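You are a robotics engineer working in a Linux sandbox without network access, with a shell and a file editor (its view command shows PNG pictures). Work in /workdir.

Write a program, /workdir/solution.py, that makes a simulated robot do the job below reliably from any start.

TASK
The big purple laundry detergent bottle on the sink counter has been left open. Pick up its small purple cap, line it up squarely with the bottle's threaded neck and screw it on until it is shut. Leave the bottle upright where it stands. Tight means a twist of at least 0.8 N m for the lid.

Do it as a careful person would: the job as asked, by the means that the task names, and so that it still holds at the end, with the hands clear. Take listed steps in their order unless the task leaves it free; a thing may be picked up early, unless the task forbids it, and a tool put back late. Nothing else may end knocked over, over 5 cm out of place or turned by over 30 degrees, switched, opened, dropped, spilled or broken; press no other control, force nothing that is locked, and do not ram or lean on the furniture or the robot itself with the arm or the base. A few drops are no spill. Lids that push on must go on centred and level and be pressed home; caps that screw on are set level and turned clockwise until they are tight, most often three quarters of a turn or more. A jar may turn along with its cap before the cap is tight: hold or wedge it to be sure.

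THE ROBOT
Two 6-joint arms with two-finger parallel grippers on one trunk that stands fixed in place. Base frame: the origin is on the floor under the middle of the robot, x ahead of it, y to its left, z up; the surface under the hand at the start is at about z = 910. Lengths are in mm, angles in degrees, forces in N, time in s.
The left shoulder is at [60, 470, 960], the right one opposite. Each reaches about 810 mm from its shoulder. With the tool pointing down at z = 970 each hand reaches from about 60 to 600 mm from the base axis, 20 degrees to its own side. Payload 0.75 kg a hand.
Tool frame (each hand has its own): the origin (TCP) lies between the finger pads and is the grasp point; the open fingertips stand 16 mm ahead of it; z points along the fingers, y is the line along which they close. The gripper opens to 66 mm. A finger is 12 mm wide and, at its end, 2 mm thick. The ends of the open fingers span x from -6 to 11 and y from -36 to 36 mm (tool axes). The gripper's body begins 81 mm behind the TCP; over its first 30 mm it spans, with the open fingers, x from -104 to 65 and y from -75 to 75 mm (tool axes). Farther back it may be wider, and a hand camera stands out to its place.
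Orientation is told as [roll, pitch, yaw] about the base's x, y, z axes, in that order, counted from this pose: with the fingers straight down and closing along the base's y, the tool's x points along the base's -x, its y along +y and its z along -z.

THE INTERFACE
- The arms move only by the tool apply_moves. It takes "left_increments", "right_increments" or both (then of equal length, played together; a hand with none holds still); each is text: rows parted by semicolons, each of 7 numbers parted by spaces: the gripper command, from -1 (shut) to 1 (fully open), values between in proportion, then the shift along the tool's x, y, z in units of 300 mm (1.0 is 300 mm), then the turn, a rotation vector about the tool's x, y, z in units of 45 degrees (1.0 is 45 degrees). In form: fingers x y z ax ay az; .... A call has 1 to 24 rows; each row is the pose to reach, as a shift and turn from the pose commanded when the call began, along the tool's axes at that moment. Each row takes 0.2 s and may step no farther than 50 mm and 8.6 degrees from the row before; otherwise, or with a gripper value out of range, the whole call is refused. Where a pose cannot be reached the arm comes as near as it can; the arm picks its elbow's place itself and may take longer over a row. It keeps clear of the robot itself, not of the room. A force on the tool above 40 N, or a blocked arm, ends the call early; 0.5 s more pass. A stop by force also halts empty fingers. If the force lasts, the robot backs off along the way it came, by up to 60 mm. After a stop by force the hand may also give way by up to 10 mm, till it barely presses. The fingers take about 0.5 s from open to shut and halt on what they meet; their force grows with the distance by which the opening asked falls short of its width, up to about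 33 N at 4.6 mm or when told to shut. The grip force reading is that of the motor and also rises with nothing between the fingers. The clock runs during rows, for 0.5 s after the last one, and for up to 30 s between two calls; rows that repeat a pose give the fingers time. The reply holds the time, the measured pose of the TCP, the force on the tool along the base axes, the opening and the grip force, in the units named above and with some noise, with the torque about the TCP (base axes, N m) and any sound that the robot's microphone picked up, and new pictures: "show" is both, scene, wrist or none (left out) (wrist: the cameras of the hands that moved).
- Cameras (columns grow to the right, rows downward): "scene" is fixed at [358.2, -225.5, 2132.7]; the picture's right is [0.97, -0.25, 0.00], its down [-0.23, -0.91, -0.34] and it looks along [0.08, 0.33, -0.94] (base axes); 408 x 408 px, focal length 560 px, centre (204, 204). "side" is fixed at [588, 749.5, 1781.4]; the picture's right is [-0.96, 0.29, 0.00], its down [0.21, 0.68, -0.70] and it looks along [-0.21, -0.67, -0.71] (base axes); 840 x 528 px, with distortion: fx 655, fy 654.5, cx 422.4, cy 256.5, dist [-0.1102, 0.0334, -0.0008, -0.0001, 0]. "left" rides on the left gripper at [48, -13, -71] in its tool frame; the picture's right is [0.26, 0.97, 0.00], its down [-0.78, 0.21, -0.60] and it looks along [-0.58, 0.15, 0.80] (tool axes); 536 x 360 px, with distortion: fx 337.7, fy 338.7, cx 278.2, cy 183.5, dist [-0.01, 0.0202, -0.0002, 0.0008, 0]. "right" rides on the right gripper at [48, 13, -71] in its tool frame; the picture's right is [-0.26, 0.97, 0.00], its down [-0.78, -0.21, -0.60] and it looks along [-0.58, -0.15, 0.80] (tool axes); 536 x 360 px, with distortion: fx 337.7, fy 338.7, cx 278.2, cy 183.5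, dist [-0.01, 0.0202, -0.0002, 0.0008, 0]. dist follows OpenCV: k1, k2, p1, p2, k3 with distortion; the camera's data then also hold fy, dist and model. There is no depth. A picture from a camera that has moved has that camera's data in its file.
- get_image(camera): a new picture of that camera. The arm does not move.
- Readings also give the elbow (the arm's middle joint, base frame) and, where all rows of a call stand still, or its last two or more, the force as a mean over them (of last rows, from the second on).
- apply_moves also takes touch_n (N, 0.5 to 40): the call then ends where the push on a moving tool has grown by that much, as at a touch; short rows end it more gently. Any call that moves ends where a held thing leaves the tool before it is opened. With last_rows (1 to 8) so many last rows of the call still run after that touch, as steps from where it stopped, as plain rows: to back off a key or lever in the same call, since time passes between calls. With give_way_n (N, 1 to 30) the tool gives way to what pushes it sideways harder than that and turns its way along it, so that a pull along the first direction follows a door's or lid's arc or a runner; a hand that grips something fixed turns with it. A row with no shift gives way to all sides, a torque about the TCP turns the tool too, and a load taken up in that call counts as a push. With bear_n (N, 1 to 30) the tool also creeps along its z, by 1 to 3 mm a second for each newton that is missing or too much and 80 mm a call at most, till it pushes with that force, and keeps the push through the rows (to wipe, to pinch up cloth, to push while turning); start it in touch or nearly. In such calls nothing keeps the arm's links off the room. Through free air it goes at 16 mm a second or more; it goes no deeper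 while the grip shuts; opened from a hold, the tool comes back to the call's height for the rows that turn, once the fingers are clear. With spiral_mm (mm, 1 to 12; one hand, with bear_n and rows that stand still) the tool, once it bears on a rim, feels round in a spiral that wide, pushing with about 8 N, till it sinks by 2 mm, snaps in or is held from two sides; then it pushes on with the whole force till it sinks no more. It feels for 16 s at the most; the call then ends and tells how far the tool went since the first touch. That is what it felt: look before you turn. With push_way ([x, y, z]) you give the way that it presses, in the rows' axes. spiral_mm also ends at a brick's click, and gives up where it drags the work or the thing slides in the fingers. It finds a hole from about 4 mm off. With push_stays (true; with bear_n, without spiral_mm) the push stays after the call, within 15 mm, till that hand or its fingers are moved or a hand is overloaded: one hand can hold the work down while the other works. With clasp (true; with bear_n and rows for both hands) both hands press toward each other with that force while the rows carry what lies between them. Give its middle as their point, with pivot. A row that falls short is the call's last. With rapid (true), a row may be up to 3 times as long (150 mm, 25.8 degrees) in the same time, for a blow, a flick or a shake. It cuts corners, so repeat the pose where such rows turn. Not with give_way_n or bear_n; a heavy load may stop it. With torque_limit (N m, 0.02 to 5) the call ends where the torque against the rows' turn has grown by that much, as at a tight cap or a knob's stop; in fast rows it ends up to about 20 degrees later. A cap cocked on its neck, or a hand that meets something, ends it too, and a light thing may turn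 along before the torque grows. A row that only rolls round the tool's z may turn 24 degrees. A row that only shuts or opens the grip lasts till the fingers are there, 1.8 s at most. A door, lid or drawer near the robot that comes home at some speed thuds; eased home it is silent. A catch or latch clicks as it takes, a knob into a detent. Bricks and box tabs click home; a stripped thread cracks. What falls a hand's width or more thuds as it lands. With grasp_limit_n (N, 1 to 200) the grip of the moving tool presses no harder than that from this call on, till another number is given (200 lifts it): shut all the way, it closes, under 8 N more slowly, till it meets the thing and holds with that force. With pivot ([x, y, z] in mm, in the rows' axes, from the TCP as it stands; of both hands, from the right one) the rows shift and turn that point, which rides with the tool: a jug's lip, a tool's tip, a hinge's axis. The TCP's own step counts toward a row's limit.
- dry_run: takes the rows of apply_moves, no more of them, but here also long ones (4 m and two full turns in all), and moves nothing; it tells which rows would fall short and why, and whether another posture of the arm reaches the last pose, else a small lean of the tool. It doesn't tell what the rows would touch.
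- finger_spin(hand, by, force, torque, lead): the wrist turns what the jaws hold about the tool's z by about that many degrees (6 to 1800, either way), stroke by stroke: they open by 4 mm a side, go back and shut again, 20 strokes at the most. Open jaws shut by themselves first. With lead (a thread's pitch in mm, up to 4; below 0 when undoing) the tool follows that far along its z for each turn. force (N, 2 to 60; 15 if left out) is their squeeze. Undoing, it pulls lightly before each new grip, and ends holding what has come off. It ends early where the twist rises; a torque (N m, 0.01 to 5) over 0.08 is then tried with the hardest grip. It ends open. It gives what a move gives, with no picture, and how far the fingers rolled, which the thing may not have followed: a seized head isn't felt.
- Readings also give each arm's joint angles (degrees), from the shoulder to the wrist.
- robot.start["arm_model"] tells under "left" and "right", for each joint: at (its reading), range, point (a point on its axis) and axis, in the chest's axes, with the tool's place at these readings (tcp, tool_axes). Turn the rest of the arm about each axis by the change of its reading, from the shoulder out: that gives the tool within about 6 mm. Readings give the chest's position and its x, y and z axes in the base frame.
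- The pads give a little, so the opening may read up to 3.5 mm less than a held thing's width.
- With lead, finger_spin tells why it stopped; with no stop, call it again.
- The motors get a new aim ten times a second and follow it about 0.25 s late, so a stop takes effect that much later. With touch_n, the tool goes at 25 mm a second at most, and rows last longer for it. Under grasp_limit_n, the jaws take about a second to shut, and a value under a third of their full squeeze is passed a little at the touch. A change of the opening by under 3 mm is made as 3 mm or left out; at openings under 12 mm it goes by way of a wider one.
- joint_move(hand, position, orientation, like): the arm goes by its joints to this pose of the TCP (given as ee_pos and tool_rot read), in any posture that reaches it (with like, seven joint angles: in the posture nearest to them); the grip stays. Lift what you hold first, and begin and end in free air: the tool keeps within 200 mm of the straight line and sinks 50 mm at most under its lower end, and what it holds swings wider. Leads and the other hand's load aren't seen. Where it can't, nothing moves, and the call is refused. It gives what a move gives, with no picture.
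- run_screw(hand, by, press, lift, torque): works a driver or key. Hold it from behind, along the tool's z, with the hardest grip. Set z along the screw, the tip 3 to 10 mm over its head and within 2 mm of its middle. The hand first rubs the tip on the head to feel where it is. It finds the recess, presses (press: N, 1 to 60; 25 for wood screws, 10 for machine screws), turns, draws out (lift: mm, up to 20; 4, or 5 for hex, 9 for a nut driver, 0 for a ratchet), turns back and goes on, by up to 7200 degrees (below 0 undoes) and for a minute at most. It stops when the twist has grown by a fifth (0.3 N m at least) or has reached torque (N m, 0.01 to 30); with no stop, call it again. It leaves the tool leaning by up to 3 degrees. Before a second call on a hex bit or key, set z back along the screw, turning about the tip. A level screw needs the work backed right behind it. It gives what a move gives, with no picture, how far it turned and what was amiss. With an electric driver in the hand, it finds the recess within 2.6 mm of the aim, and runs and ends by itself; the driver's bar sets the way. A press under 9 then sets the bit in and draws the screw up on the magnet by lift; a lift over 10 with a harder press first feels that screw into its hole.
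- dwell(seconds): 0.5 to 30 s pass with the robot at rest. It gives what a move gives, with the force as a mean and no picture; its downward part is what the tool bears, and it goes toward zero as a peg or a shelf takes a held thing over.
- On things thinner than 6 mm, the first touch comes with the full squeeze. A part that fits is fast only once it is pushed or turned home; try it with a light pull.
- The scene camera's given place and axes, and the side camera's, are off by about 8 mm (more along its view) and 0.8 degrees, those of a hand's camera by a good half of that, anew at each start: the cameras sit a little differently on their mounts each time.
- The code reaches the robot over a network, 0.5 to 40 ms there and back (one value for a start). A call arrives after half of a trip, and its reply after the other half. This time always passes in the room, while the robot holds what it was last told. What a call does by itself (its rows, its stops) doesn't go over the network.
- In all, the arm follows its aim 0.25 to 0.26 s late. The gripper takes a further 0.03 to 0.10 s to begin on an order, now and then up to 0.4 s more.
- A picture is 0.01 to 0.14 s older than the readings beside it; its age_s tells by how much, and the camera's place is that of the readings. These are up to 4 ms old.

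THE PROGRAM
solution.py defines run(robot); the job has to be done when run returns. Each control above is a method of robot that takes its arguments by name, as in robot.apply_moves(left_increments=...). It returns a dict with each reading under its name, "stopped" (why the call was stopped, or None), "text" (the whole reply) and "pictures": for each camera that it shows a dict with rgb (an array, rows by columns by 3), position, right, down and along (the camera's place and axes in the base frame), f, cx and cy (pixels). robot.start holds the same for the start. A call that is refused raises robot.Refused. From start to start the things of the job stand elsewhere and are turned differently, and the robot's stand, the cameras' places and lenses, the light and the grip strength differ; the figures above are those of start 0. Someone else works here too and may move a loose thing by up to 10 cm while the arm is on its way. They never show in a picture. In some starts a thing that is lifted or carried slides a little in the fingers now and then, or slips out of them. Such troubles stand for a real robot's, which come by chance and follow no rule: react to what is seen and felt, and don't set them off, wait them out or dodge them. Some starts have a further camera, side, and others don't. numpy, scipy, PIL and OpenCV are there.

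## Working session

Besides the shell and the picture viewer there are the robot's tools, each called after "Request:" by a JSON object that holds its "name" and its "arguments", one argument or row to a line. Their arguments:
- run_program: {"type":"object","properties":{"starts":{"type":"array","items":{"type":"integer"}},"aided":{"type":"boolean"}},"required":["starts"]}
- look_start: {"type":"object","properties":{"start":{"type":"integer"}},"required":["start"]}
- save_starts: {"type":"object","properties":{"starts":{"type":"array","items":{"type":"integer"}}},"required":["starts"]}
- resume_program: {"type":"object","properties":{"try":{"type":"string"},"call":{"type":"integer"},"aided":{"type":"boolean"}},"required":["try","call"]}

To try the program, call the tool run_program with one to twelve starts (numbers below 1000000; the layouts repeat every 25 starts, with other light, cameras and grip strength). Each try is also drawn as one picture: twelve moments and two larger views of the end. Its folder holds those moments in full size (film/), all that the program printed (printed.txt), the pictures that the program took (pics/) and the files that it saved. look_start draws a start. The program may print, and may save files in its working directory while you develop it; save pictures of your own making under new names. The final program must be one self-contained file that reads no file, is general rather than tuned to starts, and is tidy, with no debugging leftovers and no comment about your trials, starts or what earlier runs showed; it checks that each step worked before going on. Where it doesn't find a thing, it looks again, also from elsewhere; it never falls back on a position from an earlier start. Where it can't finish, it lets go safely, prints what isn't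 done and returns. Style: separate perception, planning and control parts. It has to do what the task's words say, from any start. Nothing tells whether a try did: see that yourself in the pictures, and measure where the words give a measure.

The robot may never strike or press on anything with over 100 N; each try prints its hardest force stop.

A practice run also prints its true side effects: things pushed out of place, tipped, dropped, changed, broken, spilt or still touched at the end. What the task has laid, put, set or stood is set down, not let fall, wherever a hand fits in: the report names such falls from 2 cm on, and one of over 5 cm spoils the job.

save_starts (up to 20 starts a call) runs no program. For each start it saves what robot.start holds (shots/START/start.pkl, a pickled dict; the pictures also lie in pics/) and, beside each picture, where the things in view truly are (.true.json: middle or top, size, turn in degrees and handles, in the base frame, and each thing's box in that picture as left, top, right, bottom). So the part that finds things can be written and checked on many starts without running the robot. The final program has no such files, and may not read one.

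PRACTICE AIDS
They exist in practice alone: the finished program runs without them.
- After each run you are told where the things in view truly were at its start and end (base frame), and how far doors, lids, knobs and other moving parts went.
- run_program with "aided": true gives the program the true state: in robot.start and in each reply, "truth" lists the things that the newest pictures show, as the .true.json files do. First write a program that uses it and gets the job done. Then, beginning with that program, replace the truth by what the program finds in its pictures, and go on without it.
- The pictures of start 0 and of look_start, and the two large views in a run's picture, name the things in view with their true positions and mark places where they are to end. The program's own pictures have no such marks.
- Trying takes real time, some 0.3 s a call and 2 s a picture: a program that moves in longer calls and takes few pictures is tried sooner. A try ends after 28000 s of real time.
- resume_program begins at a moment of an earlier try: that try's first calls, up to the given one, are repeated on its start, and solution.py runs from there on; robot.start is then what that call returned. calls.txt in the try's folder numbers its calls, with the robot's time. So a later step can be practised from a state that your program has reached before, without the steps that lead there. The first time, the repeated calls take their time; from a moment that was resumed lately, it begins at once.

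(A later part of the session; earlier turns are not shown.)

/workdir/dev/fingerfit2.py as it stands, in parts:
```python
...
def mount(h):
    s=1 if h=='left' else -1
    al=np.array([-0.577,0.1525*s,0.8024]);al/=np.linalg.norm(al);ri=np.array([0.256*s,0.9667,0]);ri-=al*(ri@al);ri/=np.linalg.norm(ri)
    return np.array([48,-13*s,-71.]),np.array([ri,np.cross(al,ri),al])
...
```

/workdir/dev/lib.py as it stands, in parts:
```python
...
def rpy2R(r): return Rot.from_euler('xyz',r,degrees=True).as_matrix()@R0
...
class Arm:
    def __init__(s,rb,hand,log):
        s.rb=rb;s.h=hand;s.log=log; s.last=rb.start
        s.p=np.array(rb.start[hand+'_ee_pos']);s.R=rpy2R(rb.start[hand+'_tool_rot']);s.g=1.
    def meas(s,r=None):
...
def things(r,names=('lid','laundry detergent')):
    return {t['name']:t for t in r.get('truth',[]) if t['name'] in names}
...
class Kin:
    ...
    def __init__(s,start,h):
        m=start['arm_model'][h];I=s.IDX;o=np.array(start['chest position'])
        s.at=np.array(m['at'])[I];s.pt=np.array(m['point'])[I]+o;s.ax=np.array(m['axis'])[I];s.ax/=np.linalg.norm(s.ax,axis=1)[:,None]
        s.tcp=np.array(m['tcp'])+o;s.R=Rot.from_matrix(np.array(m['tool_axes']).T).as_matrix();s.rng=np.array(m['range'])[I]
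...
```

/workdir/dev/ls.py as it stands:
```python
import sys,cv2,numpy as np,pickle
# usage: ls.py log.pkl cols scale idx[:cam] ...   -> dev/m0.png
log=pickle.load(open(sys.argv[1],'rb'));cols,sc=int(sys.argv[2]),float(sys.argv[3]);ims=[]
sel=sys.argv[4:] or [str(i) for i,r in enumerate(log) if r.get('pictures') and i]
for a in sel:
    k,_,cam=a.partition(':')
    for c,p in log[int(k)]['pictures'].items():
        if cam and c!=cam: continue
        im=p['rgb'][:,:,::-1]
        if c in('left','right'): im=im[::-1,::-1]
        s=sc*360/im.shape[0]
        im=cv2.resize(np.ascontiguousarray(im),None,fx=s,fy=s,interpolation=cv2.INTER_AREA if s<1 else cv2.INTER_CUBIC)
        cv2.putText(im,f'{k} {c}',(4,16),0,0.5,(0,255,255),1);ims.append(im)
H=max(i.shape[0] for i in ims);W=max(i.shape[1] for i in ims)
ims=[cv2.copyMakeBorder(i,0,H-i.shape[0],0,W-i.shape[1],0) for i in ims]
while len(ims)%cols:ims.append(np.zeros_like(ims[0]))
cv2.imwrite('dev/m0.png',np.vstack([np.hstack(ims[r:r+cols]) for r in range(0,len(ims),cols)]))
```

View /workdir/dev/m0.png

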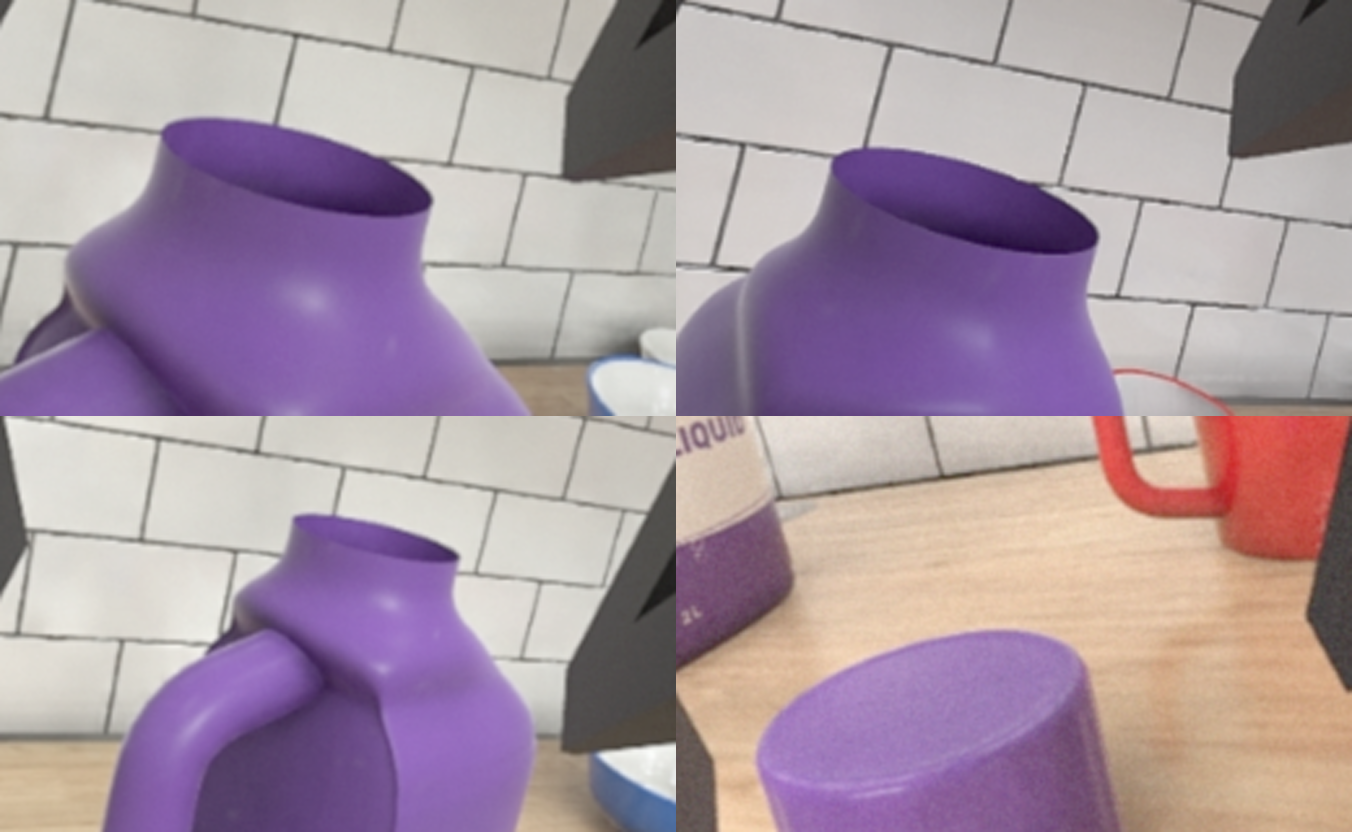

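```bash
cd /workdir; cat > dev/core.py <<'E'
import cv2
import numpy as np
from scipy.ndimage import map_coordinates
from scipy.spatial.transform import Rotation

UP = np.array([0.0, 0.0, 1.0])
FINGERS_DOWN = np.diag([-1.0, 1.0, -1.0])
CAP_RADIUS, CAP_HEIGHT = 29.0, 40.0
NECK_RADIUS, NECK_HEIGHT, BOTTLE_HEIGHT = 25.0, 7.0, 283.0


def unit(v):
    return v / np.linalg.norm(v, axis=-1, keepdims=True)


def turn(vector):
    """Rotation matrix of a rotation vector in degrees."""
    return Rotation.from_rotvec(vector, degrees=True).as_matrix()


def turn_vector(matrix):
    return Rotation.from_matrix(matrix).as_rotvec(degrees=True)


def direction(heading):
    return np.array([np.cos(np.radians(heading)), np.sin(np.radians(heading)), 0.0])


def heading_of(v):
    return np.degrees(np.arctan2(v[1], v[0]))


def slant(heading, dip):
    """Tool axes with level jaws, the fingers along heading and dip degrees below the horizon."""
    return turn(UP * heading) @ turn([0.0, dip - 90.0, 0.0]) @ FINGERS_DOWN


def circle(centre, axis, radius, count=72):
    a = unit(np.cross(axis, [1.0, 0.0, 0.0] if abs(axis[0]) < 0.9 else [0.0, 1.0, 0.0]))
    t = np.linspace(0, 2 * np.pi, count, endpoint=False)[:, None]
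    return centre + radius * (np.cos(t) * a + np.sin(t) * np.cross(axis, a))


class View:
    """A picture with its lens, placed at origin; the rows of axes are right, down and along."""

    def __init__(self, picture):
        self.rgb = picture["rgb"]
        self.lens = np.array([[picture["f"], 0, picture["cx"]],
                              [0, picture.get("fy", picture["f"]), picture["cy"]], [0, 0, 1.0]])
        self.dist = np.array(picture.get("dist", np.zeros(5)), float)
        self.origin = np.array(picture["position"], float)
        self.axes = Rotation.from_matrix([picture["right"], picture["down"], picture["along"]]).as_matrix()
        r, g, b = cv2.GaussianBlur(self.rgb.astype(np.float32), (0, 0), 0.8).transpose(2, 0, 1)
        self.bright = np.maximum(np.maximum(r, g), b)
        self.chroma = b - g
        self.purple = (b - g > 0.27 * b + 5) & (r - g > 0.08 * b) & (b > 0.95 * r)

    def project(self, points):
        c = (np.asarray(points) - self.origin) @ self.axes.T
        n = c[..., :2] / np.maximum(c[..., 2:], 1.0)
        x, y = n[..., 0], n[..., 1]
        k1, k2, p1, p2, k3 = self.dist
        s = np.minimum(x * x + y * y, 1.5)
        radial = 1 + s * (k1 + s * (k2 + s * k3))
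        u = x * radial + 2 * p1 * x * y + p2 * (s + 2 * x * x)
        v = y * radial + p1 * (s + 2 * y * y) + 2 * p2 * x * y
        return np.stack([u, v], -1) * np.diag(self.lens)[:2] + self.lens[:2, 2]

    def rays(self, pixels):
        n = cv2.undistortPoints(np.asarray(pixels, float).reshape(-1, 1, 2), self.lens, self.dist)[:, 0]
        return unit(np.c_[n, np.ones(len(n))] @ self.axes)

    def inside(self, pixels, margin=3):
        return ((pixels >= margin) & (pixels <= np.array(self.rgb.shape[1::-1]) - 1 - margin)).all(-1)


def sample(image, pixels):
    return map_coordinates(image.astype(np.float32, copy=False), [pixels[..., 1], pixels[..., 0]],
                           order=1, mode="nearest")


def find_edges(image, pixels, normals, reach):
    """Place and height of the steepest rise of the image along each normal."""
    steps = np.arange(-reach - 1, reach + 1.01, 0.5)
    values = sample(image, pixels[:, None] + steps[:, None] * normals[:, None])
    rise, steps = values[:, 4:] - values[:, :-4], steps[2:-2]
    peak = rise.max(1, keepdims=True)
    near = abs(steps - steps[rise.argmax(1)][:, None]) <= 3
    weight = np.clip(rise - 0.6 * peak, 0, None) * near + 1e-9
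    return pixels + normals * ((weight * steps).sum(1) / weight.sum(1))[:, None], peak[:, 0]


def robust_step(jacobian, residual, scale, offset, spread):
    """Gauss-Newton step with soft outlier weights and a prior of the given spread."""
    weight = 1 / (1 + (residual / scale) ** 2) ** 2
    prior = 1 / np.asarray(spread, float) ** 2
    hessian = jacobian.T @ (jacobian * weight[:, None]) + np.diag(prior)
    return -np.linalg.solve(hessian, jacobian.T @ (weight * residual) + prior * offset), hessian


def finger_outline(side, gap):
    """Points on the edges of one fingertip (tool frame), and a point a little further along each edge."""
    y = side * gap / 2
    low, high = np.array([7.0, y, 16.4]), np.array([-2.55, y, 16.35])
    edges = [(low, high, np.linspace(0.3, 0.7, 8)),
             (low + [0.6, side, 0], np.array([13.6, y + side * 14.4, -14.0]), np.linspace(0.1, 0.8, 12)),
             (high, np.array([-7.5, y, -14.0]), np.linspace(0.1, 0.8, 12))]
    return [np.vstack([a + (t[:, None] + d) * (b - a) for a, b, t in edges]) for d in (0.0, 0.01)]


def fit_mount(view, origin, axes, gap):
    """True place and axes of a hand camera in the tool frame, from the outlines of the open fingers."""
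    outlines = [finger_outline(side, gap) for side in (-1, 1)]
    points, ahead = (np.vstack(part) for part in zip(*outlines))
    middles = np.c_[np.full(len(points), 3.0), np.sign(points[:, 1]) * gap / 2, np.zeros(len(points))]

    def edges_at(x):
        view.origin, view.axes = origin + x[:3], axes @ turn(x[3:]).T
        pixels = view.project(points)
        normals = unit(view.project(ahead) - pixels)[:, ::-1] * [1, -1]
        return pixels, normals * np.sign(((pixels - view.project(middles)) * normals).sum(1))[:, None]

    soft = np.minimum(cv2.GaussianBlur(view.bright, (0, 0), 2), 130)
    normals = edges_at(np.zeros(6))[1]
    shifts = np.mgrid[-14:15:1.5, -12:13:1.5, -14:15:1.5].reshape(3, -1).T
    pixels = view.project(points - shifts[:, None])
    contrast = (sample(soft, pixels + 4 * normals) - sample(soft, pixels - 4 * normals)).mean(1)
    x = np.r_[shifts[contrast.argmax()], 0.0, 0.0, 0.0]
    for reach in (8, 8, 6, 4, 4, 3, 3):
        pixels, normals = edges_at(x)
        found, rise = find_edges(view.bright, pixels, normals, reach)
        residual = ((pixels - found) * normals).sum(1)
        jacobian = np.array([((edges_at(x + d)[0] - pixels) * normals).sum(1) / 0.01 for d in np.eye(6) * 0.01]).T
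        use = (rise > 10) & view.inside(found)
        x = x + robust_step(jacobian[use], residual[use], reach / 2, x, [4] * 3 + [0.15] * 3)[0]
    edges_at(x)
    return view.origin, view.axes, np.mean(use & (abs(residual) < 1.5))


def level_correction(view, spread):
    """Turn that brings the room's straight edges in the picture onto the base axes, and its uncertainty."""
    found = cv2.createLineSegmentDetector().detect(cv2.cvtColor(view.rgb, cv2.COLOR_RGB2GRAY))[0]
    ends = np.zeros((0, 2, 2)) if found is None else found.reshape(-1, 2, 2)
    near = cv2.dilate((view.purple | (cv2.medianBlur(view.rgb.max(2), 9) < 60)).astype(np.uint8), np.ones((7, 7)))
    length = np.linalg.norm(ends[:, 0] - ends[:, 1], axis=1)
    keep = (length > 14) & (sample(near, ends.mean(1)) < 0.5)
    if keep.sum() < 4:
        return np.eye(3), spread
    a, b, length = view.rays(ends[keep, 0]), view.rays(ends[keep, 1]), length[keep]
    planes, middles, rows = unit(np.cross(a, b)), unit(a + b), np.arange(len(a))
    trust = np.sqrt(np.minimum(length, 60) ** 1.5 / 300) / 0.5
    x = np.zeros(3)
    for scale in (6, 4, 3, 2, 1.5, 1, 1, 0.8, 0.8, 0.8):
        normals = planes @ turn(x).T
        lever = np.sqrt(np.clip(1 - (middles @ turn(x).T) ** 2, 0.05, 1))
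        axis = abs(normals / lever).argmin(1)
        gain = trust / lever[rows, axis]
        step, hessian = robust_step(np.cross(normals, np.eye(3)[axis]) * gain[:, None],
                                    np.degrees(normals[rows, axis]) * gain, scale * trust, x, [spread] * 3)
        x = x + step
    return turn(x), np.sqrt(np.linalg.eigvalsh(np.linalg.inv(hessian)).max())


class Cylinder:
    """An upright round thing, given by the middle of its top and its axis."""

    def __init__(self, top, axis=UP, seen=0.0, error=0.0):
        self.top, self.axis, self.seen, self.error = np.array(top, float), unit(np.array(axis, float)), seen, error

    @property
    def tilt(self):
        return np.degrees(np.arccos(min(1.0, self.axis[2])))


CAP_RINGS = ((0.0, CAP_RADIUS - 1.5), (1.5, CAP_RADIUS), (CAP_HEIGHT, CAP_RADIUS))
NECK_RINGS = ((0.0, NECK_RADIUS), (NECK_HEIGHT, NECK_RADIUS))


def ring_points(top, axis, rings):
    return np.vstack([circle(top - depth * axis, axis, radius) for depth, radius in rings])


def fit_cylinder(view, guess, rings, reach, foot=True, tilt_spread=0.01, spread=20.0):
    """Fit a purple cylinder's outline, starting from a guess; foot tells whether its lower edge shows."""
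    def shape(x):
        return ring_points(guess.top + x[:3], unit(guess.axis + np.r_[np.radians(x[3:]), 0.0]), rings)

    x, seen, error = np.zeros(5), 0.0, np.inf
    for width in np.geomspace(max(reach, 3), 3, 7).tolist() + [3, 3]:
        corners = view.project(shape(x))
        hull = cv2.convexHull(corners.astype(np.float32), returnPoints=False)[:, 0]
        a, b = hull, np.roll(hull, -1)
        if not foot:
            keep = np.minimum(a, b) < len(corners) - len(corners) // len(rings)
            a, b = a[keep], b[keep]
        length = np.linalg.norm(corners[b] - corners[a], axis=1)
        along = np.linspace(0, length.sum(), 122)[1:-1]
        edge = np.searchsorted(np.cumsum(length), along)
        share = ((np.cumsum(length)[edge] - along) / length[edge])[:, None]
        a, b = a[edge], b[edge]

        def outline(x):
            corners = view.project(shape(x))
            return corners[a] * share + corners[b] * (1 - share)

        pixels = outline(x)
        normals = unit(corners[b] - corners[a])[:, ::-1] * [1, -1]
        normals *= np.sign(((pixels - corners.mean(0)) * normals).sum(1))[:, None]
        found, rise = find_edges(-view.chroma, pixels, normals, width)
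        use = (view.inside(found, 4) & (rise > 5) & (sample(view.purple, found - 3 * normals) > 0.5)
               & (sample(view.purple, found + 4 * normals) < 0.5))
        if use.sum() < 10:
            return Cylinder(guess.top, guess.axis, 0.0, np.inf)
        residual = ((pixels - found) * normals).sum(1)[use]
        jacobian = np.array([((outline(x + d) - pixels) * normals).sum(1)[use] / 0.01 for d in np.eye(5) * 0.01]).T
        step, hessian = robust_step(jacobian, residual, width / 2, x, [spread] * 3 + [tilt_spread] * 2)
        x = x + step
        seen = np.sum(abs(residual) < 1.5) / len(pixels)
        error = np.sqrt(np.linalg.eigvalsh(np.linalg.inv(hessian)[:3, :3]).max())
    return Cylinder(guess.top + x[:3], guess.axis + np.r_[np.radians(x[3:]), 0.0], seen, error)


def nominal_mount(hand):
    side = 1 if hand == "left" else -1
    along = unit(np.array([-0.577, 0.1525 * side, 0.8024]))
    down = unit(np.cross(along, [0.256 * side, 0.9667, 0.0]))
    return np.array([48.0, -13.0 * side, -71.0]), np.array([np.cross(down, along), down, along])


def tool_pose(reply, hand):
    axes = Rotation.from_euler("xyz", reply[hand + "_tool_rot"], degrees=True).as_matrix() @ FINGERS_DOWN
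    return np.array(reply[hand + "_ee_pos"], float), axes
E
cat > dev/t4.py <<'E'
import sys,glob,pickle,time;sys.path.insert(0,'dev')
import core
from core import *
from lib import things
np.set_printoptions(precision=1,suppress=True,linewidth=200)
rn=float(sys.argv[1]);NR=((0,rn),(7,rn))
for f in sorted(glob.glob('runs/004_*/log.pkl')):
    log=pickle.load(open(f,'rb'));s=f[5:-8]
    T={t['name']:t for t in log[0]['truth']}
    b=T['laundry detergent'];n=np.array(b['centre'][:2]+[1193.]);c=np.array(T['dinner plate']['centre'])+[60,200,30]
    for h,k0,ks,g,rings,foot in(('left',1,(9,10),n,NR,False),('right',5,(16,17,18),c,CAP_RINGS,True)):
        o,A,q=fit_mount(View(log[k0]['pictures'][h]),*nominal_mount(h),66.)
        s+=f'\n  {h[0]} {o-nominal_mount(h)[0]} {q:.2f}'
        cur=Cylinder(g)
        for k in ks:
            v=View(log[k]['pictures'][h]);p,R=tool_pose(log[k],h);v.origin=p+R@o;v.axes=A@R.T
            E,sd=level_correction(v,4);R=E@R;v.origin=p+R@o;v.axes=A@R.T
            cur=fit_cylinder(v,cur,rings,30,foot);cur=fit_cylinder(v,cur,rings,8,foot)
            d=cur.top-g
            if h=='left': d=turn(-UP*heading_of(R[:,2]))@d
            s+=f' | {d} s{cur.seen:.2f} e{cur.error:.1f} l{sd:.1f}'
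        if h=='left': s+=' yawrel %d'%((b['yaw']-heading_of(R[:,2])+180)%360-180)
    print(s)
E
python3 dev/t4.py 25
```

```text
004_start1
  l [2.3 2.6 1.7] 0.97 | [ -3.5  -2.1 -25.5] s0.95 e1.8 l0.2 | [ -5.2  -1.8 -23.8] s0.94 e0.7 l0.2 yawrel -151
  r [-3.5  4.1  4.1] 0.83 | [-0.9 15.1  3.4] s0.78 e0.6 l0.5 | [-0.8  8.2  4.8] s0.72 e0.2 l0.7 | [4.3 8.5 4.5] s0.30 e1.0 l0.7
004_start11
  l [ 6.6  0.8 -3.7] 0.94 | [ -1.9  -2.  -24.7] s0.95 e1.9 l0.2 | [ -2.6  -3.2 -26.8] s0.94 e0.8 l0.1 yawrel -6
  r [ 1.6  2.5 -3.3] 0.92 | [ 2.9  2.6 -1.9] s0.73 e0.6 l0.6 | [ 3.4 -1.8  1. ] s0.64 e0.3 l0.3 | [ 2.3 -2.9  1.5] s0.26 e2.0 l0.3
004_start12
  l [ 1.2  0.4 -3. ] 0.95 | [0. 0. 0.] s0.00 einf l0.1 | [0. 0. 0.] s0.00 einf l0.2 yawrel 144
  r [ 3.  -2.6 -3.4] 0.98 | [ 8.4 -8.4 -7. ] s0.85 e0.5 l0.5 | [ 13.4 -10.4  -6.7] s0.73 e0.3 l0.4 | [ 13.1 -10.5  -6.3] s0.34 e0.6 l0.5
004_start13
  l [-2.2  4.  10.8] 0.95 | [0. 0. 0.] s0.00 einf l0.2 | [0. 0. 0.] s0.00 einf l0.2 yawrel -12
  r [-4.9 -2.8  3.6] 0.88 | [ 2.6  1.8 -2.9] s0.78 e0.5 l0.3 | [ 2.9  0.2 -0.4] s0.70 e0.2 l0.4 | [ 3.5  0.2 -0.2] s0.30 e0.7 l0.4
004_start18
  l [ 4.1  0.8 -5.1] 0.95 | [0. 0. 0.] s0.00 einf l0.2 | [0. 0. 0.] s0.00 einf l0.2 yawrel -148
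  r [-1.2 -2.6  4.9] 0.94 | [ 0.4 12.8 -1.8] s0.83 e0.6 l0.3 | [-5.5 14.7  3.9] s0.72 e0.3 l0.3 | [-6.2 14.9  3.2] s0.35 e0.4 l0.1
004_start2
  l [-4.7  6.6  1.6] 0.98 | [ -4.2  -6.9 -24.4] s0.96 e1.6 l0.2 | [ -5.5  -3.9 -24.5] s0.95 e0.6 l0.2 yawrel 7
  r [-0.2 -1.2  4.1] 0.94 | [5.2 9.4 3.6] s0.80 e0.6 l0.7 | [0.4 5.7 0.2] s0.82 e0.2 l0.4 | [ 0.3  5.6 -0.1] s0.42 e0.3 l0.4
004_start3
  l [-0.2  4.3 -1.8] 0.97 | [ -7.1  -0.4 -24.3] s0.95 e1.6 l0.2 | [ -7.1   3.5 -23.4] s0.94 e0.6 l0.2 yawrel 26
  r [-8.8 -0.3  1.9] 0.89 | [ 4.9  4.1 -6.4] s0.83 e0.5 l0.4 | [-0.8  9.8 -3.9] s0.53 e0.3 l0.5 | [-1.8 10.3 -4.4] s0.36 e0.4 l0.2
004_start5
  l [-3.5  2.4 -1.2] 1.00 | [ -3.7  -5.1 -25.1] s0.93 e2.2 l0.2 | [ -4.2  -6.8 -24.6] s0.91 e0.9 l0.2 yawrel 76
  r [ 3.3  1.9 -2. ] 0.91 | [ 4.5 -4.2 -5.3] s0.65 e0.6 l0.2 | [ 6.7 -6.5 -3.7] s0.50 e0.3 l0.3 | [ 7.3 -6.9 -4. ] s0.23 e3.3 l0.4
004_start8
  l [ 3.8 -0.7 -3.8] 0.91 | [0. 0. 0.] s0.00 einf l0.1 | [0. 0. 0.] s0.00 einf l0.2 yawrel -152
  r [ 1.1  3.6 -4.5] 0.86 | [ 4.4 -0.8 -3.6] s0.86 e0.6 l0.4 | [ 5.3 -3.5 -2.9] s0.80 e0.3 l0.4 | [ 5.9 -3.6 -3. ] s0.38 e0.4 l0.4
004_start9
  l [ 0.7  4.1 -1.5] 1.00 | [0. 0. 0.] s0.00 einf l0.1 | [0. 0. 0.] s0.00 einf l0.2 yawrel 31
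  r [-1.2  2.9 -1. ] 0.84 | [ 5.6  2.8 -4.6] s0.82 e0.5 l0.6 | [ 2.   4.4 -3.8] s0.78 e0.3 l0.5 | [ 3.5  4.3 -3.2] s0.36 e0.4 l0.6
```

```bash
cd /workdir
cat >> dev/core.py <<'E'


class Linkage:
    """Shoulder place and link lengths of one arm."""

    def __init__(self, start, hand):
        model = start["arm_model"][hand]
        points = np.array(model["point"]) + start["chest position"]
        self.shoulder = points[1]
        self.upper = np.linalg.norm(points[3] - points[1])
        self.fore = np.linalg.norm(points[5] - points[3])
        self.hand = np.linalg.norm(np.array(model["tcp"]) + start["chest position"] - points[5])

    def wrist(self, position, axes):
        """The wrist's place, seen from the shoulder."""
        return position - self.hand * axes[:, 2] - self.shoulder

    def slack(self, position, axes):
        """How many millimetres the arm is short of being stretched."""
        return self.upper + self.fore - np.linalg.norm(self.wrist(position, axes))

    def elevation(self, position, axes):
        """The upper arm's angle over the horizon."""
        w = self.wrist(position, axes)
        d = np.linalg.norm(w)
        bend = np.clip((self.upper ** 2 + d * d - self.fore ** 2) / (2 * self.upper * d), -1, 1)
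        return np.degrees(np.arcsin(w[2] / d) + np.arccos(bend))

    def raised(self, position, axes, per_mm):
        """The pose after lifting the shoulder by per_mm degrees for each millimetre that the wrist is out."""
        lift = turn(np.cross(self.wrist(position, axes), UP) * per_mm)
        return self.shoulder + lift @ (position - self.shoulder), lift @ axes


class Arm:
    SHOULDER_LAG = 0.0045

    def __init__(self, robot, hand):
        self.robot, self.hand = robot, hand
        self.links = Linkage(robot.start, hand)
        self.mount = nominal_mount(hand)
        self.skew = np.eye(3)
        self.reply = robot.start
        self.aim = tool_pose(robot.start, hand)
        self.goal = self.aim
        self.trim = np.zeros(3)
        self.grip, self.lifting = 1.0, False
        self.shoulder_angle = self.links.elevation(*self.aim)

    def pose(self):
        position, axes = tool_pose(self.reply, self.hand)
        return position, axes @ self.skew

    def reading(self, name):
        return np.array(self.reply[f"{self.hand}_{name}"], float)

    def _aim_for(self, position, axes):
        position, axes = position + self.trim, axes @ self.skew.T
        angle = self.links.elevation(position, axes)
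        if abs(angle - self.shoulder_angle) > 0.1:
            self.lifting, self.shoulder_angle = angle > self.shoulder_angle, angle
        return self.links.raised(position, axes, self.SHOULDER_LAG * self.lifting)

    def play(self, aims, **options):
        """Send commanded poses as rows."""
        while aims:
            part, aims = aims[:24], aims[24:]
            p0, r0 = self.aim
            rows = [[self.grip, *(r0.T @ (p - p0) / 300), *(turn_vector(r0.T @ r) / 45)] for p, r in part]
            text = "; ".join(" ".join(f"{v:.5f}" for v in row) for row in rows)
            extra = {k: v for k, v in options.items() if k != "show" or not aims}
            self.reply = self.robot.apply_moves(**{self.hand + "_increments": text}, **extra)
            self.aim = part[-1]
            if self.reply["stopped"]:
                self.aim, self.lifting, self.trim = tool_pose(self.reply, self.hand), False, np.zeros(3)
                self.goal, self.shoulder_angle = self.pose(), self.links.elevation(*self.aim)
                return False
        return True

    def follow(self, poses, hold=1, **options):
        aims = [self._aim_for(*pose) for pose in poses]
        self.goal = poses[-1]
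        return self.play(aims + aims[-1:] * hold, **options)

    def move(self, position, axes=None, step=22.0, swing=5.0, **options):
        p0, r0 = self.goal
        position, change = np.array(position, float), np.zeros(3) if axes is None else turn_vector(axes @ r0.T)
        count = int(max(1, np.ceil(np.linalg.norm(position - p0) / step), np.ceil(np.linalg.norm(change) / swing)))
        return self.follow([(p0 + (position - p0) * s, turn(change * s) @ r0)
                            for s in np.arange(1, count + 1) / count], **options)

    def settle(self, tolerance=1.0, tries=4):
        for _ in range(tries):
            miss = self.goal[0] - self.pose()[0]
            if np.linalg.norm(miss) < tolerance:
                return True
            self.shoulder_angle = self.links.elevation(*tool_pose(self.reply, self.hand))
            was = self.lifting
            angle = self.links.elevation(self.goal[0], self.goal[1] @ self.skew.T)
            if abs(angle - self.shoulder_angle) > 0.1:
                self.lifting = angle > self.shoulder_angle
            if self.lifting == was:
                self.trim = self.trim + 0.7 * miss
            self.shoulder_angle = self.links.elevation(self.goal[0] + self.trim, self.goal[1] @ self.skew.T)
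            if not self.follow([self.goal]):
                return False
        return np.linalg.norm(self.goal[0] - self.pose()[0]) < tolerance

    def set_grip(self, grip, rows=1, **options):
        self.grip = grip
        return self.play([self.aim] * rows, **options)

    def look(self, spread=3.0):
        self.play([self.aim], show="wrist")
        view = View(self.reply["pictures"][self.hand])
        self._place(view)
        correction, self.doubt = level_correction(view, spread)
        self.skew = tool_pose(self.reply, self.hand)[1].T @ correction @ self.pose()[1]
        self.goal = self.goal[0], correction @ self.goal[1]
        self._place(view)
        return view

    def _place(self, view):
        position, axes = self.pose()
        view.origin, view.axes = position + axes @ self.mount[0], self.mount[1] @ axes.T

    def calibrate(self):
        self.play([self.aim], show="wrist")
        *mount, seen = fit_mount(View(self.reply["pictures"][self.hand]), *nominal_mount(self.hand),
                                 self.reading("finger_gap"))
        self.mount = mount
        return seen
E
cat > dev/rec.py <<'E'
"""dev-only recorder around the robot"""
import pickle,sys,numpy as np,traceback,lib
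np.set_printoptions(precision=1,suppress=True,linewidth=220)
class Rec:
    def __init__(s,robot): s.r=robot;s.start=robot.start;s.Refused=robot.Refused;s.log=[robot.start];s.last={}
    def __getattr__(s,n):
        def f(**kw):
            r=getattr(s.r,n)(**kw);r['call']=(n,kw);s.log.append(r)
            hs=[h for h in('left','right') if h+'_increments' in kw or kw.get('hand')==h] if n!='dry_run' else []
            for h in hs:
                R=lib.rpy2R(r[h+'_tool_rot']);o=' '.join(f'{k}={v}' for k,v in kw.items() if 'incre' not in k and k!='hand')
                print('#%d t%.0f %s n%d p%s ypr%s F%s T%s g%.1f/%.0f q%s %s %s'%(len(s.log)-1,r['t'],h[0],kw.get(h+'_increments','').count(';')+1,r[h+'_ee_pos'],lib.ypr(R),np.round(r[h+'_force']).astype(int),r[h+'_torque'],r[h+'_finger_gap'],r[h+'_grip_force'],np.round(r[h+'_joint angles']).astype(int)[[0,1,3,4,5,6]],o,'STOP '+r['stopped'] if r['stopped'] else ''))
            ex=[l for l in r['text'].split('\n') if l and not l.startswith(('t:','left_','right_','chest','left joints','right joints','taken'))]
            if ex: print('   TXT',' | '.join(ex)[:400])
            if r.get('pictures') and 'truth' in r:
                cur={k:(t['centre'],t['yaw'],t['tilt']) for k,t in lib.things(r).items()}
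                if cur!=s.last: print('   TRUE',' '.join(f'{k[:3]} {[int(a) for a in v[0]]} y{v[1]:.0f} t{v[2]}' for k,v in sorted(cur.items())))
                s.last=cur
            return r
        return f
def wrap(fn):
    def run(robot):
        so=sys.stdout;sys.stdout=open('out.txt','w');R=Rec(robot)
        try: fn(R)
        except Exception: traceback.print_exc(file=sys.stdout);traceback.print_exc(file=so,limit=-2)
        sys.stdout.flush();sys.stdout=so;pickle.dump(R.log,open('log.pkl','wb'))
    return run
E
cat > solution.py <<'E'
import sys,os
sys.path.insert(0,'/workdir/dev')
from core import *
import rec,lib,pickle
@rec.wrap
def run(robot):
    L=Arm(robot,'left');R=Arm(robot,'right')
    T={t['name']:t for t in robot.start['truth']}
    b=np.array(T['laundry detergent']['centre']); n=np.array([b[0],b[1],1169.])
    c=np.array(T['dinner plate']['centre'])+[60,200,30]
    for A,y,yaw in((L,400,-15),(R,-400,15)):
        A.move([400,y,1230],slant(yaw,35));print('cal',A.calibrate());A.look()
    hn=heading_of(n-R.links.shoulder);hl=heading_of(n-L.links.shoulder)
    neck=Cylinder(n)
    for back,up in((150,20),(75,25)):
        R.move(neck.top-direction(hn)*back+UP*up,slant(hn,35));R.settle();v=R.look()
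        neck=fit_cylinder(v,fit_cylinder(v,neck,NECK_RINGS,30,False),NECK_RINGS,8,False);print('neck',neck.top,neck.seen,R.doubt)
    R.move(neck.top-direction(hn)*200+UP*30)
    h=heading_of(c-R.links.shoulder);u=direction(h);cap=Cylinder(c)
    R.move(cap.top-u*100+UP*100,slant(h,65))
    for back,up,dip in((100,100,65),(60,15,45),(45,0,35),(20,-12,35)):
        R.move(cap.top-u*back+UP*up,slant(h,dip));R.settle();v=R.look()
        cap=fit_cylinder(v,fit_cylinder(v,cap,CAP_RINGS,30),CAP_RINGS,8);print('cap',cap.top,cap.seen,R.doubt)
    R.move(cap.top-UP*16,slant(h,35),step=5);R.settle();v=R.look();cap=fit_cylinder(v,cap,CAP_RINGS,15);print('cap',cap.top-R.pose()[0],cap.seen)
    R.set_grip(-1)
    R.move(R.goal[0]+UP*60,step=10);v=R.look()
    cap=fit_cylinder(v,Cylinder(R.pose()[0]+UP*16),CAP_RINGS,20,tilt_spread=5);print('cap',cap.top-R.pose()[0],cap.axis*57.3,cap.seen,R.doubt)
    R.move([*(R.goal[0]-u*60)[:2],1260]);R.move(neck.top+UP*80,slant(hn,35));R.settle();v=R.look()
    cap=fit_cylinder(v,Cylinder(R.pose()[0]+UP*16),CAP_RINGS,20,tilt_spread=5);off=cap.top-R.pose()[0];print('cap',off,cap.axis*57.3,cap.seen,R.doubt)
    L.move(n-direction(hl)*110+UP*30,slant(hl,35));L.look()
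    R.move(neck.top+UP*(24+40+8)-off,slant(hn,35),step=5);R.settle();R.look();L.look()
    for i in range(8):
        R.move(R.goal[0]-UP*5,step=2.5);R.look();L.look()
    pickle.dump([{k:v for k,v in A.__dict__.items() if k not in('robot','reply')} for A in(L,R)],open('state.pkl','wb'))
E
```

```text
(no output)
```

Request:
{"name": "run_program", "arguments": {
  "starts": [11],
  "aided": true
}}

```text
start 11: the program ran to its end; ended at 93 s after 83 calls; force stops 1, the hardest at 40 N; side effects: detergent/cap is still touched; picture: runs/007_start11/film.png
truly, at the start (base frame, mm): laundry detergent middle [469.0, 0.0, 1051.0], turned -56.0 degrees; dinner plate middle [460.0, -450.0, 920.0], turned 90.0 degrees; lid middle [520.0, -250.0, 930.0], turned 90.0 degrees; sponge middle [400.0, -180.0, 926.0]; dishwasher program dial middle [280.0, -310.0, 777.0], turned to 0.0 degrees (shut 0.0, open 240.0)
truly, at the end (base frame, mm): laundry detergent middle [469.0, 0.0, 1051.0], turned -56.0 degrees; lid middle [463.0, -15.0, 1212.0], turned 116.0 degrees; sponge middle [400.0, -180.0, 926.0]; tap spout middle [739.0, 345.0, 1182.0], turned to 0.0 degrees (shut 0.0, open 60.0); mug middle [708.0, -266.0, 958.0], turned 130.0 degrees
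truly, parts that move: dishwasher program dial turns from 0 (shut) to 240 (open) degrees: 0 at the start, 0 to 0 on the way, 0 at the end; tap spout turns from 0 (shut) to 60 (open) degrees: 0 at the start, 0 to 0 on the way, 0 at the end; candles drawer slides from 0 (shut) to 95 (open) mm: -0 at the start, -0 to -0 on the way, -0 at the end
```

```bash
cd /workdir; d=$(ls -d runs/* | tail -1); echo $d; grep -v "l n1 " $d/out.txt | sed 's/ T\[[^]]*\]//; s/ q\[[^]]*\]//; s/show=wrist/S/' | cut -c1-150 | awk '!(/ n1 / && /S *$/ && NR<70)'
```

```text
runs/007_start11
#1 t3 l n13 p[398.8, 400.7, 1232.8] ypr[-14.8  35.    0.2] F[10 -1 11] g66.0/0  
   TRUE lau [469, 0, 1051] y-56 t0 lid [520, -250, 930] y90 t0
cal 0.953125
#4 t8 r n13 p[399.6, -399.9, 1231.2] ypr[15.2 35.2 -0.1] F[11  2 11] g66.0/0  
cal 0.90625
#7 t13 r n15 p[367.9, -115.7, 1184.9] ypr[48.4 34.7  2.3] F[ -9 -11  -8] g66.0/0  
#8 t14 r n2 p[369.9, -113.2, 1189.3] ypr[48.6 34.3  2.4] F[ -9 -10 -10] g66.0/0  
neck [ 465.4   -3.4 1165.7] 0.925 0.1663008810181618
#10 t16 r n5 p[417.1, -59.4, 1189.7] ypr[48.7 34.3  2.4] F[-10 -14 -11] g66.0/0  
#11 t17 r n2 p[416.6, -59.7, 1192.1] ypr[48.6 34.4  2.2] F[ 2  0 -5] g66.0/0  
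#12 t18 r n2 p[416.4, -59.5, 1192.4] ypr[48.6 34.4  2.2] F[ 4  3 -2] g66.0/0  
#13 t19 r n2 p[416.3, -59.0, 1192.4] ypr[48.6 34.2  2.2] F[ 9 12  8] g66.0/0  
#14 t20 r n2 p[416.2, -58.9, 1189.6] ypr[48.6 34.3  2.2] F[12 14  9] g66.0/0  
neck [ 465.9   -3.8 1166.5] 0.925 0.167298805205458
#16 t22 r n7 p[336.1, -151.6, 1196.2] ypr[48.2 33.9  2.1] F[ 9 12  6] g66.0/0  
#17 t25 r n12 p[428.4, -292.6, 1049.5] ypr[24.  64.2  2. ] F[-11  -3  -4] g66.0/0  
#18 t26 r n2 p[428.6, -292.6, 1049.6] ypr[24.  64.2  2. ] F[-10  -4  -5] g66.0/0  
#19 t27 r n2 p[428.9, -293.2, 1049.5] ypr[23.9 64.2  2. ] F[-12  -5  -6] g66.0/0  
#20 t28 r n2 p[430.0, -293.3, 1049.2] ypr[23.8 64.3  2. ] F[-12  -4  -7] g66.0/0  
cap [ 523.2 -247.8  948.6] 0.7 0.543492904524261
#22 t30 r n6 p[472.5, -272.3, 968.3] ypr[25.2 43.9  3.2] F[1 1 7] g66.0/0  
#23 t32 r n2 p[469.7, -273.8, 962.9] ypr[25.1 44.2  3.2] F[4 0 6] g66.0/0  
cap [ 525.3 -253.   951.3] 0.2916666666666667 0.3078065134647691
#25 t33 r n4 p[478.7, -273.8, 959.2] ypr[24.3 38.8  2.6] F[ 2 -2  5] g66.0/0  
   TXT right hand out of reach, approached as far as the arm can: row 2 (row 2: the arm can't take that pose from this posture; short by 3.0 mm and 2.
#26 t34 r n2 p[480.5, -273.2, 951.5] ypr[24.2 39.2  2.7] F[-3 -3  4] g66.0/0  
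#27 t35 r n2 p[481.0, -272.2, 948.2] ypr[24.5 39.5  2.6] F[-11  -3   3] g66.0/0  
#28 t36 r n2 p[483.7, -272.9, 949.1] ypr[24.3 39.3  2.7] F[-13  -2   2] g66.0/0  
#29 t37 r n2 p[484.6, -272.8, 950.0] ypr[24.5 39.4  2.7] F[-13  -3   0] g66.0/0  
cap [ 525.3 -256.8  952.4] 0.21666666666666667 0.4237845450281203
#31 t39 r n3 p[506.3, -265.6, 938.9] ypr[24.5 39.8  2.3] F[-13  -3   3] g66.0/0  
#32 t40 r n2 p[507.1, -265.4, 938.7] ypr[24.5 39.8  2.4] F[-13  -3   1] g66.0/0  
#33 t41 r n2 p[507.7, -265.6, 939.4] ypr[24.6 39.9  2.4] F[-12  -4   1] g66.0/0  
#34 t42 r n2 p[508.0, -265.8, 939.5] ypr[24.5 40.   2.4] F[-12  -3   1] g66.0/0  
#35 t42 r n2 p[508.8, -265.5, 940.6] ypr[24.6 40.   2.3] F[-3  2 -4] g66.0/0  
cap [ 523.8 -254.8  952.8] 0.25833333333333336 0.36870107565492494
#37 t45 r n5 p[523.5, -257.3, 935.2] ypr[24.6 39.8  2.2] F[-12  -6   3] g66.0/0  
#38 t46 r n2 p[523.4, -254.9, 935.4] ypr[24.6 39.8  2.2] F[-11  -4   2] g66.0/0  
#39 t46 r n2 p[524.3, -254.7, 936.8] ypr[24.5 39.7  2.2] F[-14  -5   1] g66.0/0  
cap [-0.7 -2.  16.1] 0.25
#41 t49 r n1 p[524.5, -253.8, 937.1] ypr[24.  39.9  2.4] F[-8 -4  3] g55.4/33  
#42 t50 r n7 p[531.0, -250.9, 992.0] ypr[24.  40.4  2.5] F[  1   0 -11] g55.4/33  
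   TRUE lau [469, 0, 1051] y-56 t0 lid [527, -247, 986] y89 t1
cap [-0.9 -1.4 15.8] [ 1.   0.5 57.3] 0.2916666666666667 0.4246203155959007
#44 t55 r n14 p[497.5, -265.9, 1263.9] ypr[24.8 39.5  2.3] F[-14  -6 -15] g54.6/30  
#45 t57 r n14 p[492.4, -58.7, 1242.5] ypr[42.  39.9  4.1] F[-11 -10 -10] g54.6/30  
   TXT right hand out of reach, approached as far as the arm can: row 10 (row 10: the arm is stretched; short by 4.0 mm and 0.0 degrees)
#46 t58 r n2 p[490.5, -54.8, 1242.8] ypr[42.3 39.7  4.2] F[-3 -3 -1] g54.3/30  
   TXT right hand out of reach, approached as far as the arm can: row 1 (row 1: the arm is stretched; short by 39.0 mm and 0.0 degrees)
#47 t58 r n2 p[487.5, -52.1, 1244.0] ypr[42.2 39.5  4.2] F[-10 -11  -9] g54.6/30  
   TXT right hand out of reach, approached as far as the arm can: row 1 (row 1: the arm is stretched; short by 35.0 mm and 0.0 degrees)
#48 t59 r n2 p[486.7, -50.0, 1243.5] ypr[42.3 39.5  4.3] F[-10 -10  -7] g54.6/29  
   TXT right hand out of reach, approached as far as the arm can: row 1 (row 1: the arm is stretched; short by 36.0 mm and 0.0 degrees)
#49 t60 r n2 p[484.6, -47.8, 1243.6] ypr[42.3 39.5  4.3] F[-8 -9 -6] g54.6/29  
   TXT right hand out of reach, approached as far as the arm can: row 1 (row 1: the arm is stretched; short by 33.0 mm and 0.0 degrees)
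   TRUE lau [469, 0, 1051] y-56 t0 lid [479, -53, 1236] y113 t2
cap [-4.3 -4.6 16.3] [ 0.5 -1.9 57.3] 0.4083333333333333 0.21594264605036279
#51 t64 l n16 p[395.2, 85.9, 1192.6] ypr[-48.3  35.3   1. ] F[-10  12  -9] g66.0/0  
#53 t67 r n7 p[490.0, -42.8, 1218.8] ypr[44.1 39.   4.6] F[17 17 20] g54.6/30  
#54 t68 r n2 p[477.2, -14.6, 1219.6] ypr[44.6 39.7  3.9] F[-12 -15 -11] g54.6/29  
#55 t69 r n2 p[474.2, -17.4, 1233.6] ypr[44.7 38.4  3.9] F[-6 -7 -3] g54.6/30  
   TXT right hand out of reach, approached as far as the arm can: row 1 (row 1: the arm is stretched; short by 21.0 mm and 1.0 degrees)
#56 t70 r n2 p[471.6, -6.3, 1223.6] ypr[44.8 38.8  4.3] F[-5 -7 -2] g54.6/30  
#57 t70 r n2 p[471.6, -6.2, 1223.6] ypr[44.8 38.8  4.3] F[-5 -8 -1] g54.6/30  
   TXT right hand out of reach, approached as far as the arm can: row 1 (row 1: the arm is stretched; short by 4.0 mm and 0.0 degrees)
#58 t71 r n1 p[471.6, -6.1, 1223.8] ypr[44.8 38.8  4.3] F[-5 -6 -2] g54.6/30 S 
   TRUE lau [469, 0, 1051] y-56 t0 lid [466, -12, 1216] y116 t3
#60 t73 r n3 p[473.4, -4.1, 1218.7] ypr[44.2 37.   4.2] F[ 7  6 27] g54.3/30  
#61 t74 r n1 p[473.2, -4.0, 1218.7] ypr[44.2 37.   4.2] F[ 7  4 26] g54.3/30 S 
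   TRUE lau [469, 0, 1052] y-56 t0 lid [468, -9, 1212] y115 t4
   TRUE lau [469, 0, 1051] y-56 t0 lid [468, -9, 1212] y115 t4
#63 t76 r n3 p[471.8, -5.2, 1220.6] ypr[44.1 36.2  4.5] F[-15 -18 -16] g54.3/30  STOP stopped in row 3 (right hand): the force on the tool passed its 
   TXT stops so far: 1, the hardest at 40 N | stopped in row 3 (right hand): the force on the tool passed its limit at 40 N (the readings are from aft
#64 t76 r n1 p[471.7, -5.3, 1220.9] ypr[44.1 36.1  4.5] F[-14 -16 -16] g54.3/30 S 
   TXT stops so far: 1, the hardest at 40 N
   TRUE lau [469, 0, 1051] y-56 t0 lid [467, -10, 1214] y115 t4
   TXT stops so far: 1, the hardest at 40 N
   TRUE lau [469, 0, 1051] y-56 t0 lid [467, -10, 1215] y115 t4
#66 t78 r n3 p[470.7, -6.6, 1219.4] ypr[44.2 35.8  4.4] F[22 25 19] g54.3/29  
   TXT stops so far: 1, the hardest at 40 N
#67 t79 r n1 p[470.7, -6.6, 1219.5] ypr[44.2 35.8  4.4] F[20 24 17] g54.3/29 S 
   TXT stops so far: 1, the hardest at 40 N
   TRUE lau [469, 0, 1051] y-56 t0 lid [466, -11, 1213] y115 t5
   TXT stops so far: 1, the hardest at 40 N
#69 t81 r n3 p[470.2, -7.1, 1218.7] ypr[44.3 35.3  4.4] F[21 23 18] g54.3/30  
   TXT stops so far: 1, the hardest at 40 N
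#70 t82 r n1 p[470.2, -7.2, 1218.7] ypr[44.2 35.2  4.4] F[20 22 17] g54.3/29 S 
   TXT stops so far: 1, the hardest at 40 N
   TRUE lau [469, 0, 1051] y-56 t0 lid [466, -12, 1212] y115 t5
   TXT stops so far: 1, the hardest at 40 N
#72 t83 r n3 p[470.1, -7.6, 1218.6] ypr[44.3 34.7  4.4] F[20 23 19] g54.3/30  
   TXT stops so far: 1, the hardest at 40 N
#73 t84 r n1 p[470.1, -7.7, 1218.6] ypr[44.3 34.8  4.4] F[19 21 17] g54.3/30 S 
   TXT stops so far: 1, the hardest at 40 N
   TRUE lau [469, 0, 1051] y-56 t0 lid [466, -12, 1212] y116 t6
   TXT stops so far: 1, the hardest at 40 N
#75 t86 r n3 p[469.4, -8.9, 1218.7] ypr[44.2 34.   4.5] F[19 21 20] g54.3/30  
   TXT stops so far: 1, the hardest at 40 N
#76 t87 r n1 p[469.4, -9.0, 1218.7] ypr[44.2 34.   4.5] F[19 20 18] g54.3/29 S 
   TXT stops so far: 1, the hardest at 40 N
   TRUE lau [469, 0, 1052] y-56 t0 lid [465, -13, 1212] y116 t6
   TXT stops so far: 1, the hardest at 40 N
#78 t88 r n3 p[468.7, -9.8, 1218.5] ypr[44.2 33.6  4.6] F[16 20 20] g54.3/30  
   TXT stops so far: 1, the hardest at 40 N
#79 t89 r n1 p[468.6, -9.8, 1218.4] ypr[44.2 33.6  4.6] F[16 19 17] g54.3/29 S 
   TXT stops so far: 1, the hardest at 40 N
   TRUE lau [469, 0, 1051] y-56 t0 lid [464, -14, 1212] y116 t7
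   TXT stops so far: 1, the hardest at 40 N
#81 t91 r n3 p[468.0, -10.6, 1218.5] ypr[44.2 33.1  4.7] F[16 18 21] g54.3/30  
   TXT stops so far: 1, the hardest at 40 N
#82 t92 r n1 p[467.9, -10.7, 1218.5] ypr[44.2 33.1  4.7] F[16 17 20] g54.3/30 S 
   TXT stops so far: 1, the hardest at 40 N
   TRUE lau [469, 0, 1051] y-56 t0 lid [463, -15, 1212] y116 t7
   TXT stops so far: 1, the hardest at 40 N
```

```bash
cd /workdir; d=runs/007_start11; grep -E "^#(22|23|25|26|31|37|44|45|56) " $d/out.txt | sed 's/ T\[[^]]*\]//' | cut -c1-130; python3 - <<'E'
import pickle
log=pickle.load(open('/workdir/runs/007_start11/log.pkl','rb'))
print({k:v for k,v in log[25].items() if k not in log[24]})
print({k:v for k,v in log[63].items() if k not in log[62]})
E
python3 dev/ls.py $d/log.pkl 3 0.75 24 30 40 43 59 62
```

```text
#22 t30 r n6 p[472.5, -272.3, 968.3] ypr[25.2 43.9  3.2] F[1 1 7] g66.0/0 q[ 24  -1 122  12  14 -10]  
#23 t32 r n2 p[469.7, -273.8, 962.9] ypr[25.1 44.2  3.2] F[4 0 6] g66.0/0 q[ 24  -1 122  13  13 -11]  
#25 t33 r n4 p[478.7, -273.8, 959.2] ypr[24.3 38.8  2.6] F[ 2 -2  5] g66.0/0 q[ 24   1 125  26   4 -24]  
#26 t34 r n2 p[480.5, -273.2, 951.5] ypr[24.2 39.2  2.7] F[-3 -3  4] g66.0/0 q[ 24   2 125  33   3 -31]  
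#31 t39 r n3 p[506.3, -265.6, 938.9] ypr[24.5 39.8  2.3] F[-13  -3   3] g66.0/0 q[ 24   8 120  42   3 -40]  
#37 t45 r n5 p[523.5, -257.3, 935.2] ypr[24.6 39.8  2.2] F[-12  -6   3] g66.0/0 q[ 24  11 116  31   4 -30]  
#44 t55 r n14 p[497.5, -265.9, 1263.9] ypr[24.8 39.5  2.3] F[-14  -6 -15] g54.6/30 q[24  0 64  2 66  1]  
#45 t57 r n14 p[492.4, -58.7, 1242.5] ypr[42.  39.9  4.1] F[-11 -10 -10] g54.6/30 q[43 33 18  2 80  3]  
#56 t70 r n2 p[471.6, -6.3, 1223.6] ypr[44.8 38.8  4.3] F[-5 -7 -2] g54.6/30 q[48 37 14  0 77  6]  
{'right hand out of reach, approached as far as the arm can': "row 2 (row 2: the arm can't take that pose from this posture; short by 3.0 mm and 2.0 degrees)"}
{"right joints allow a turn about the tool's z of": [160.0, -180.0], 'stops so far': '1, the hardest at 40 N', 'stopped in row 3 (right hand)': 'the force on the tool passed its limit at 40 N (the readings are from after the stop); the commanded pose is now the measured one'}
```

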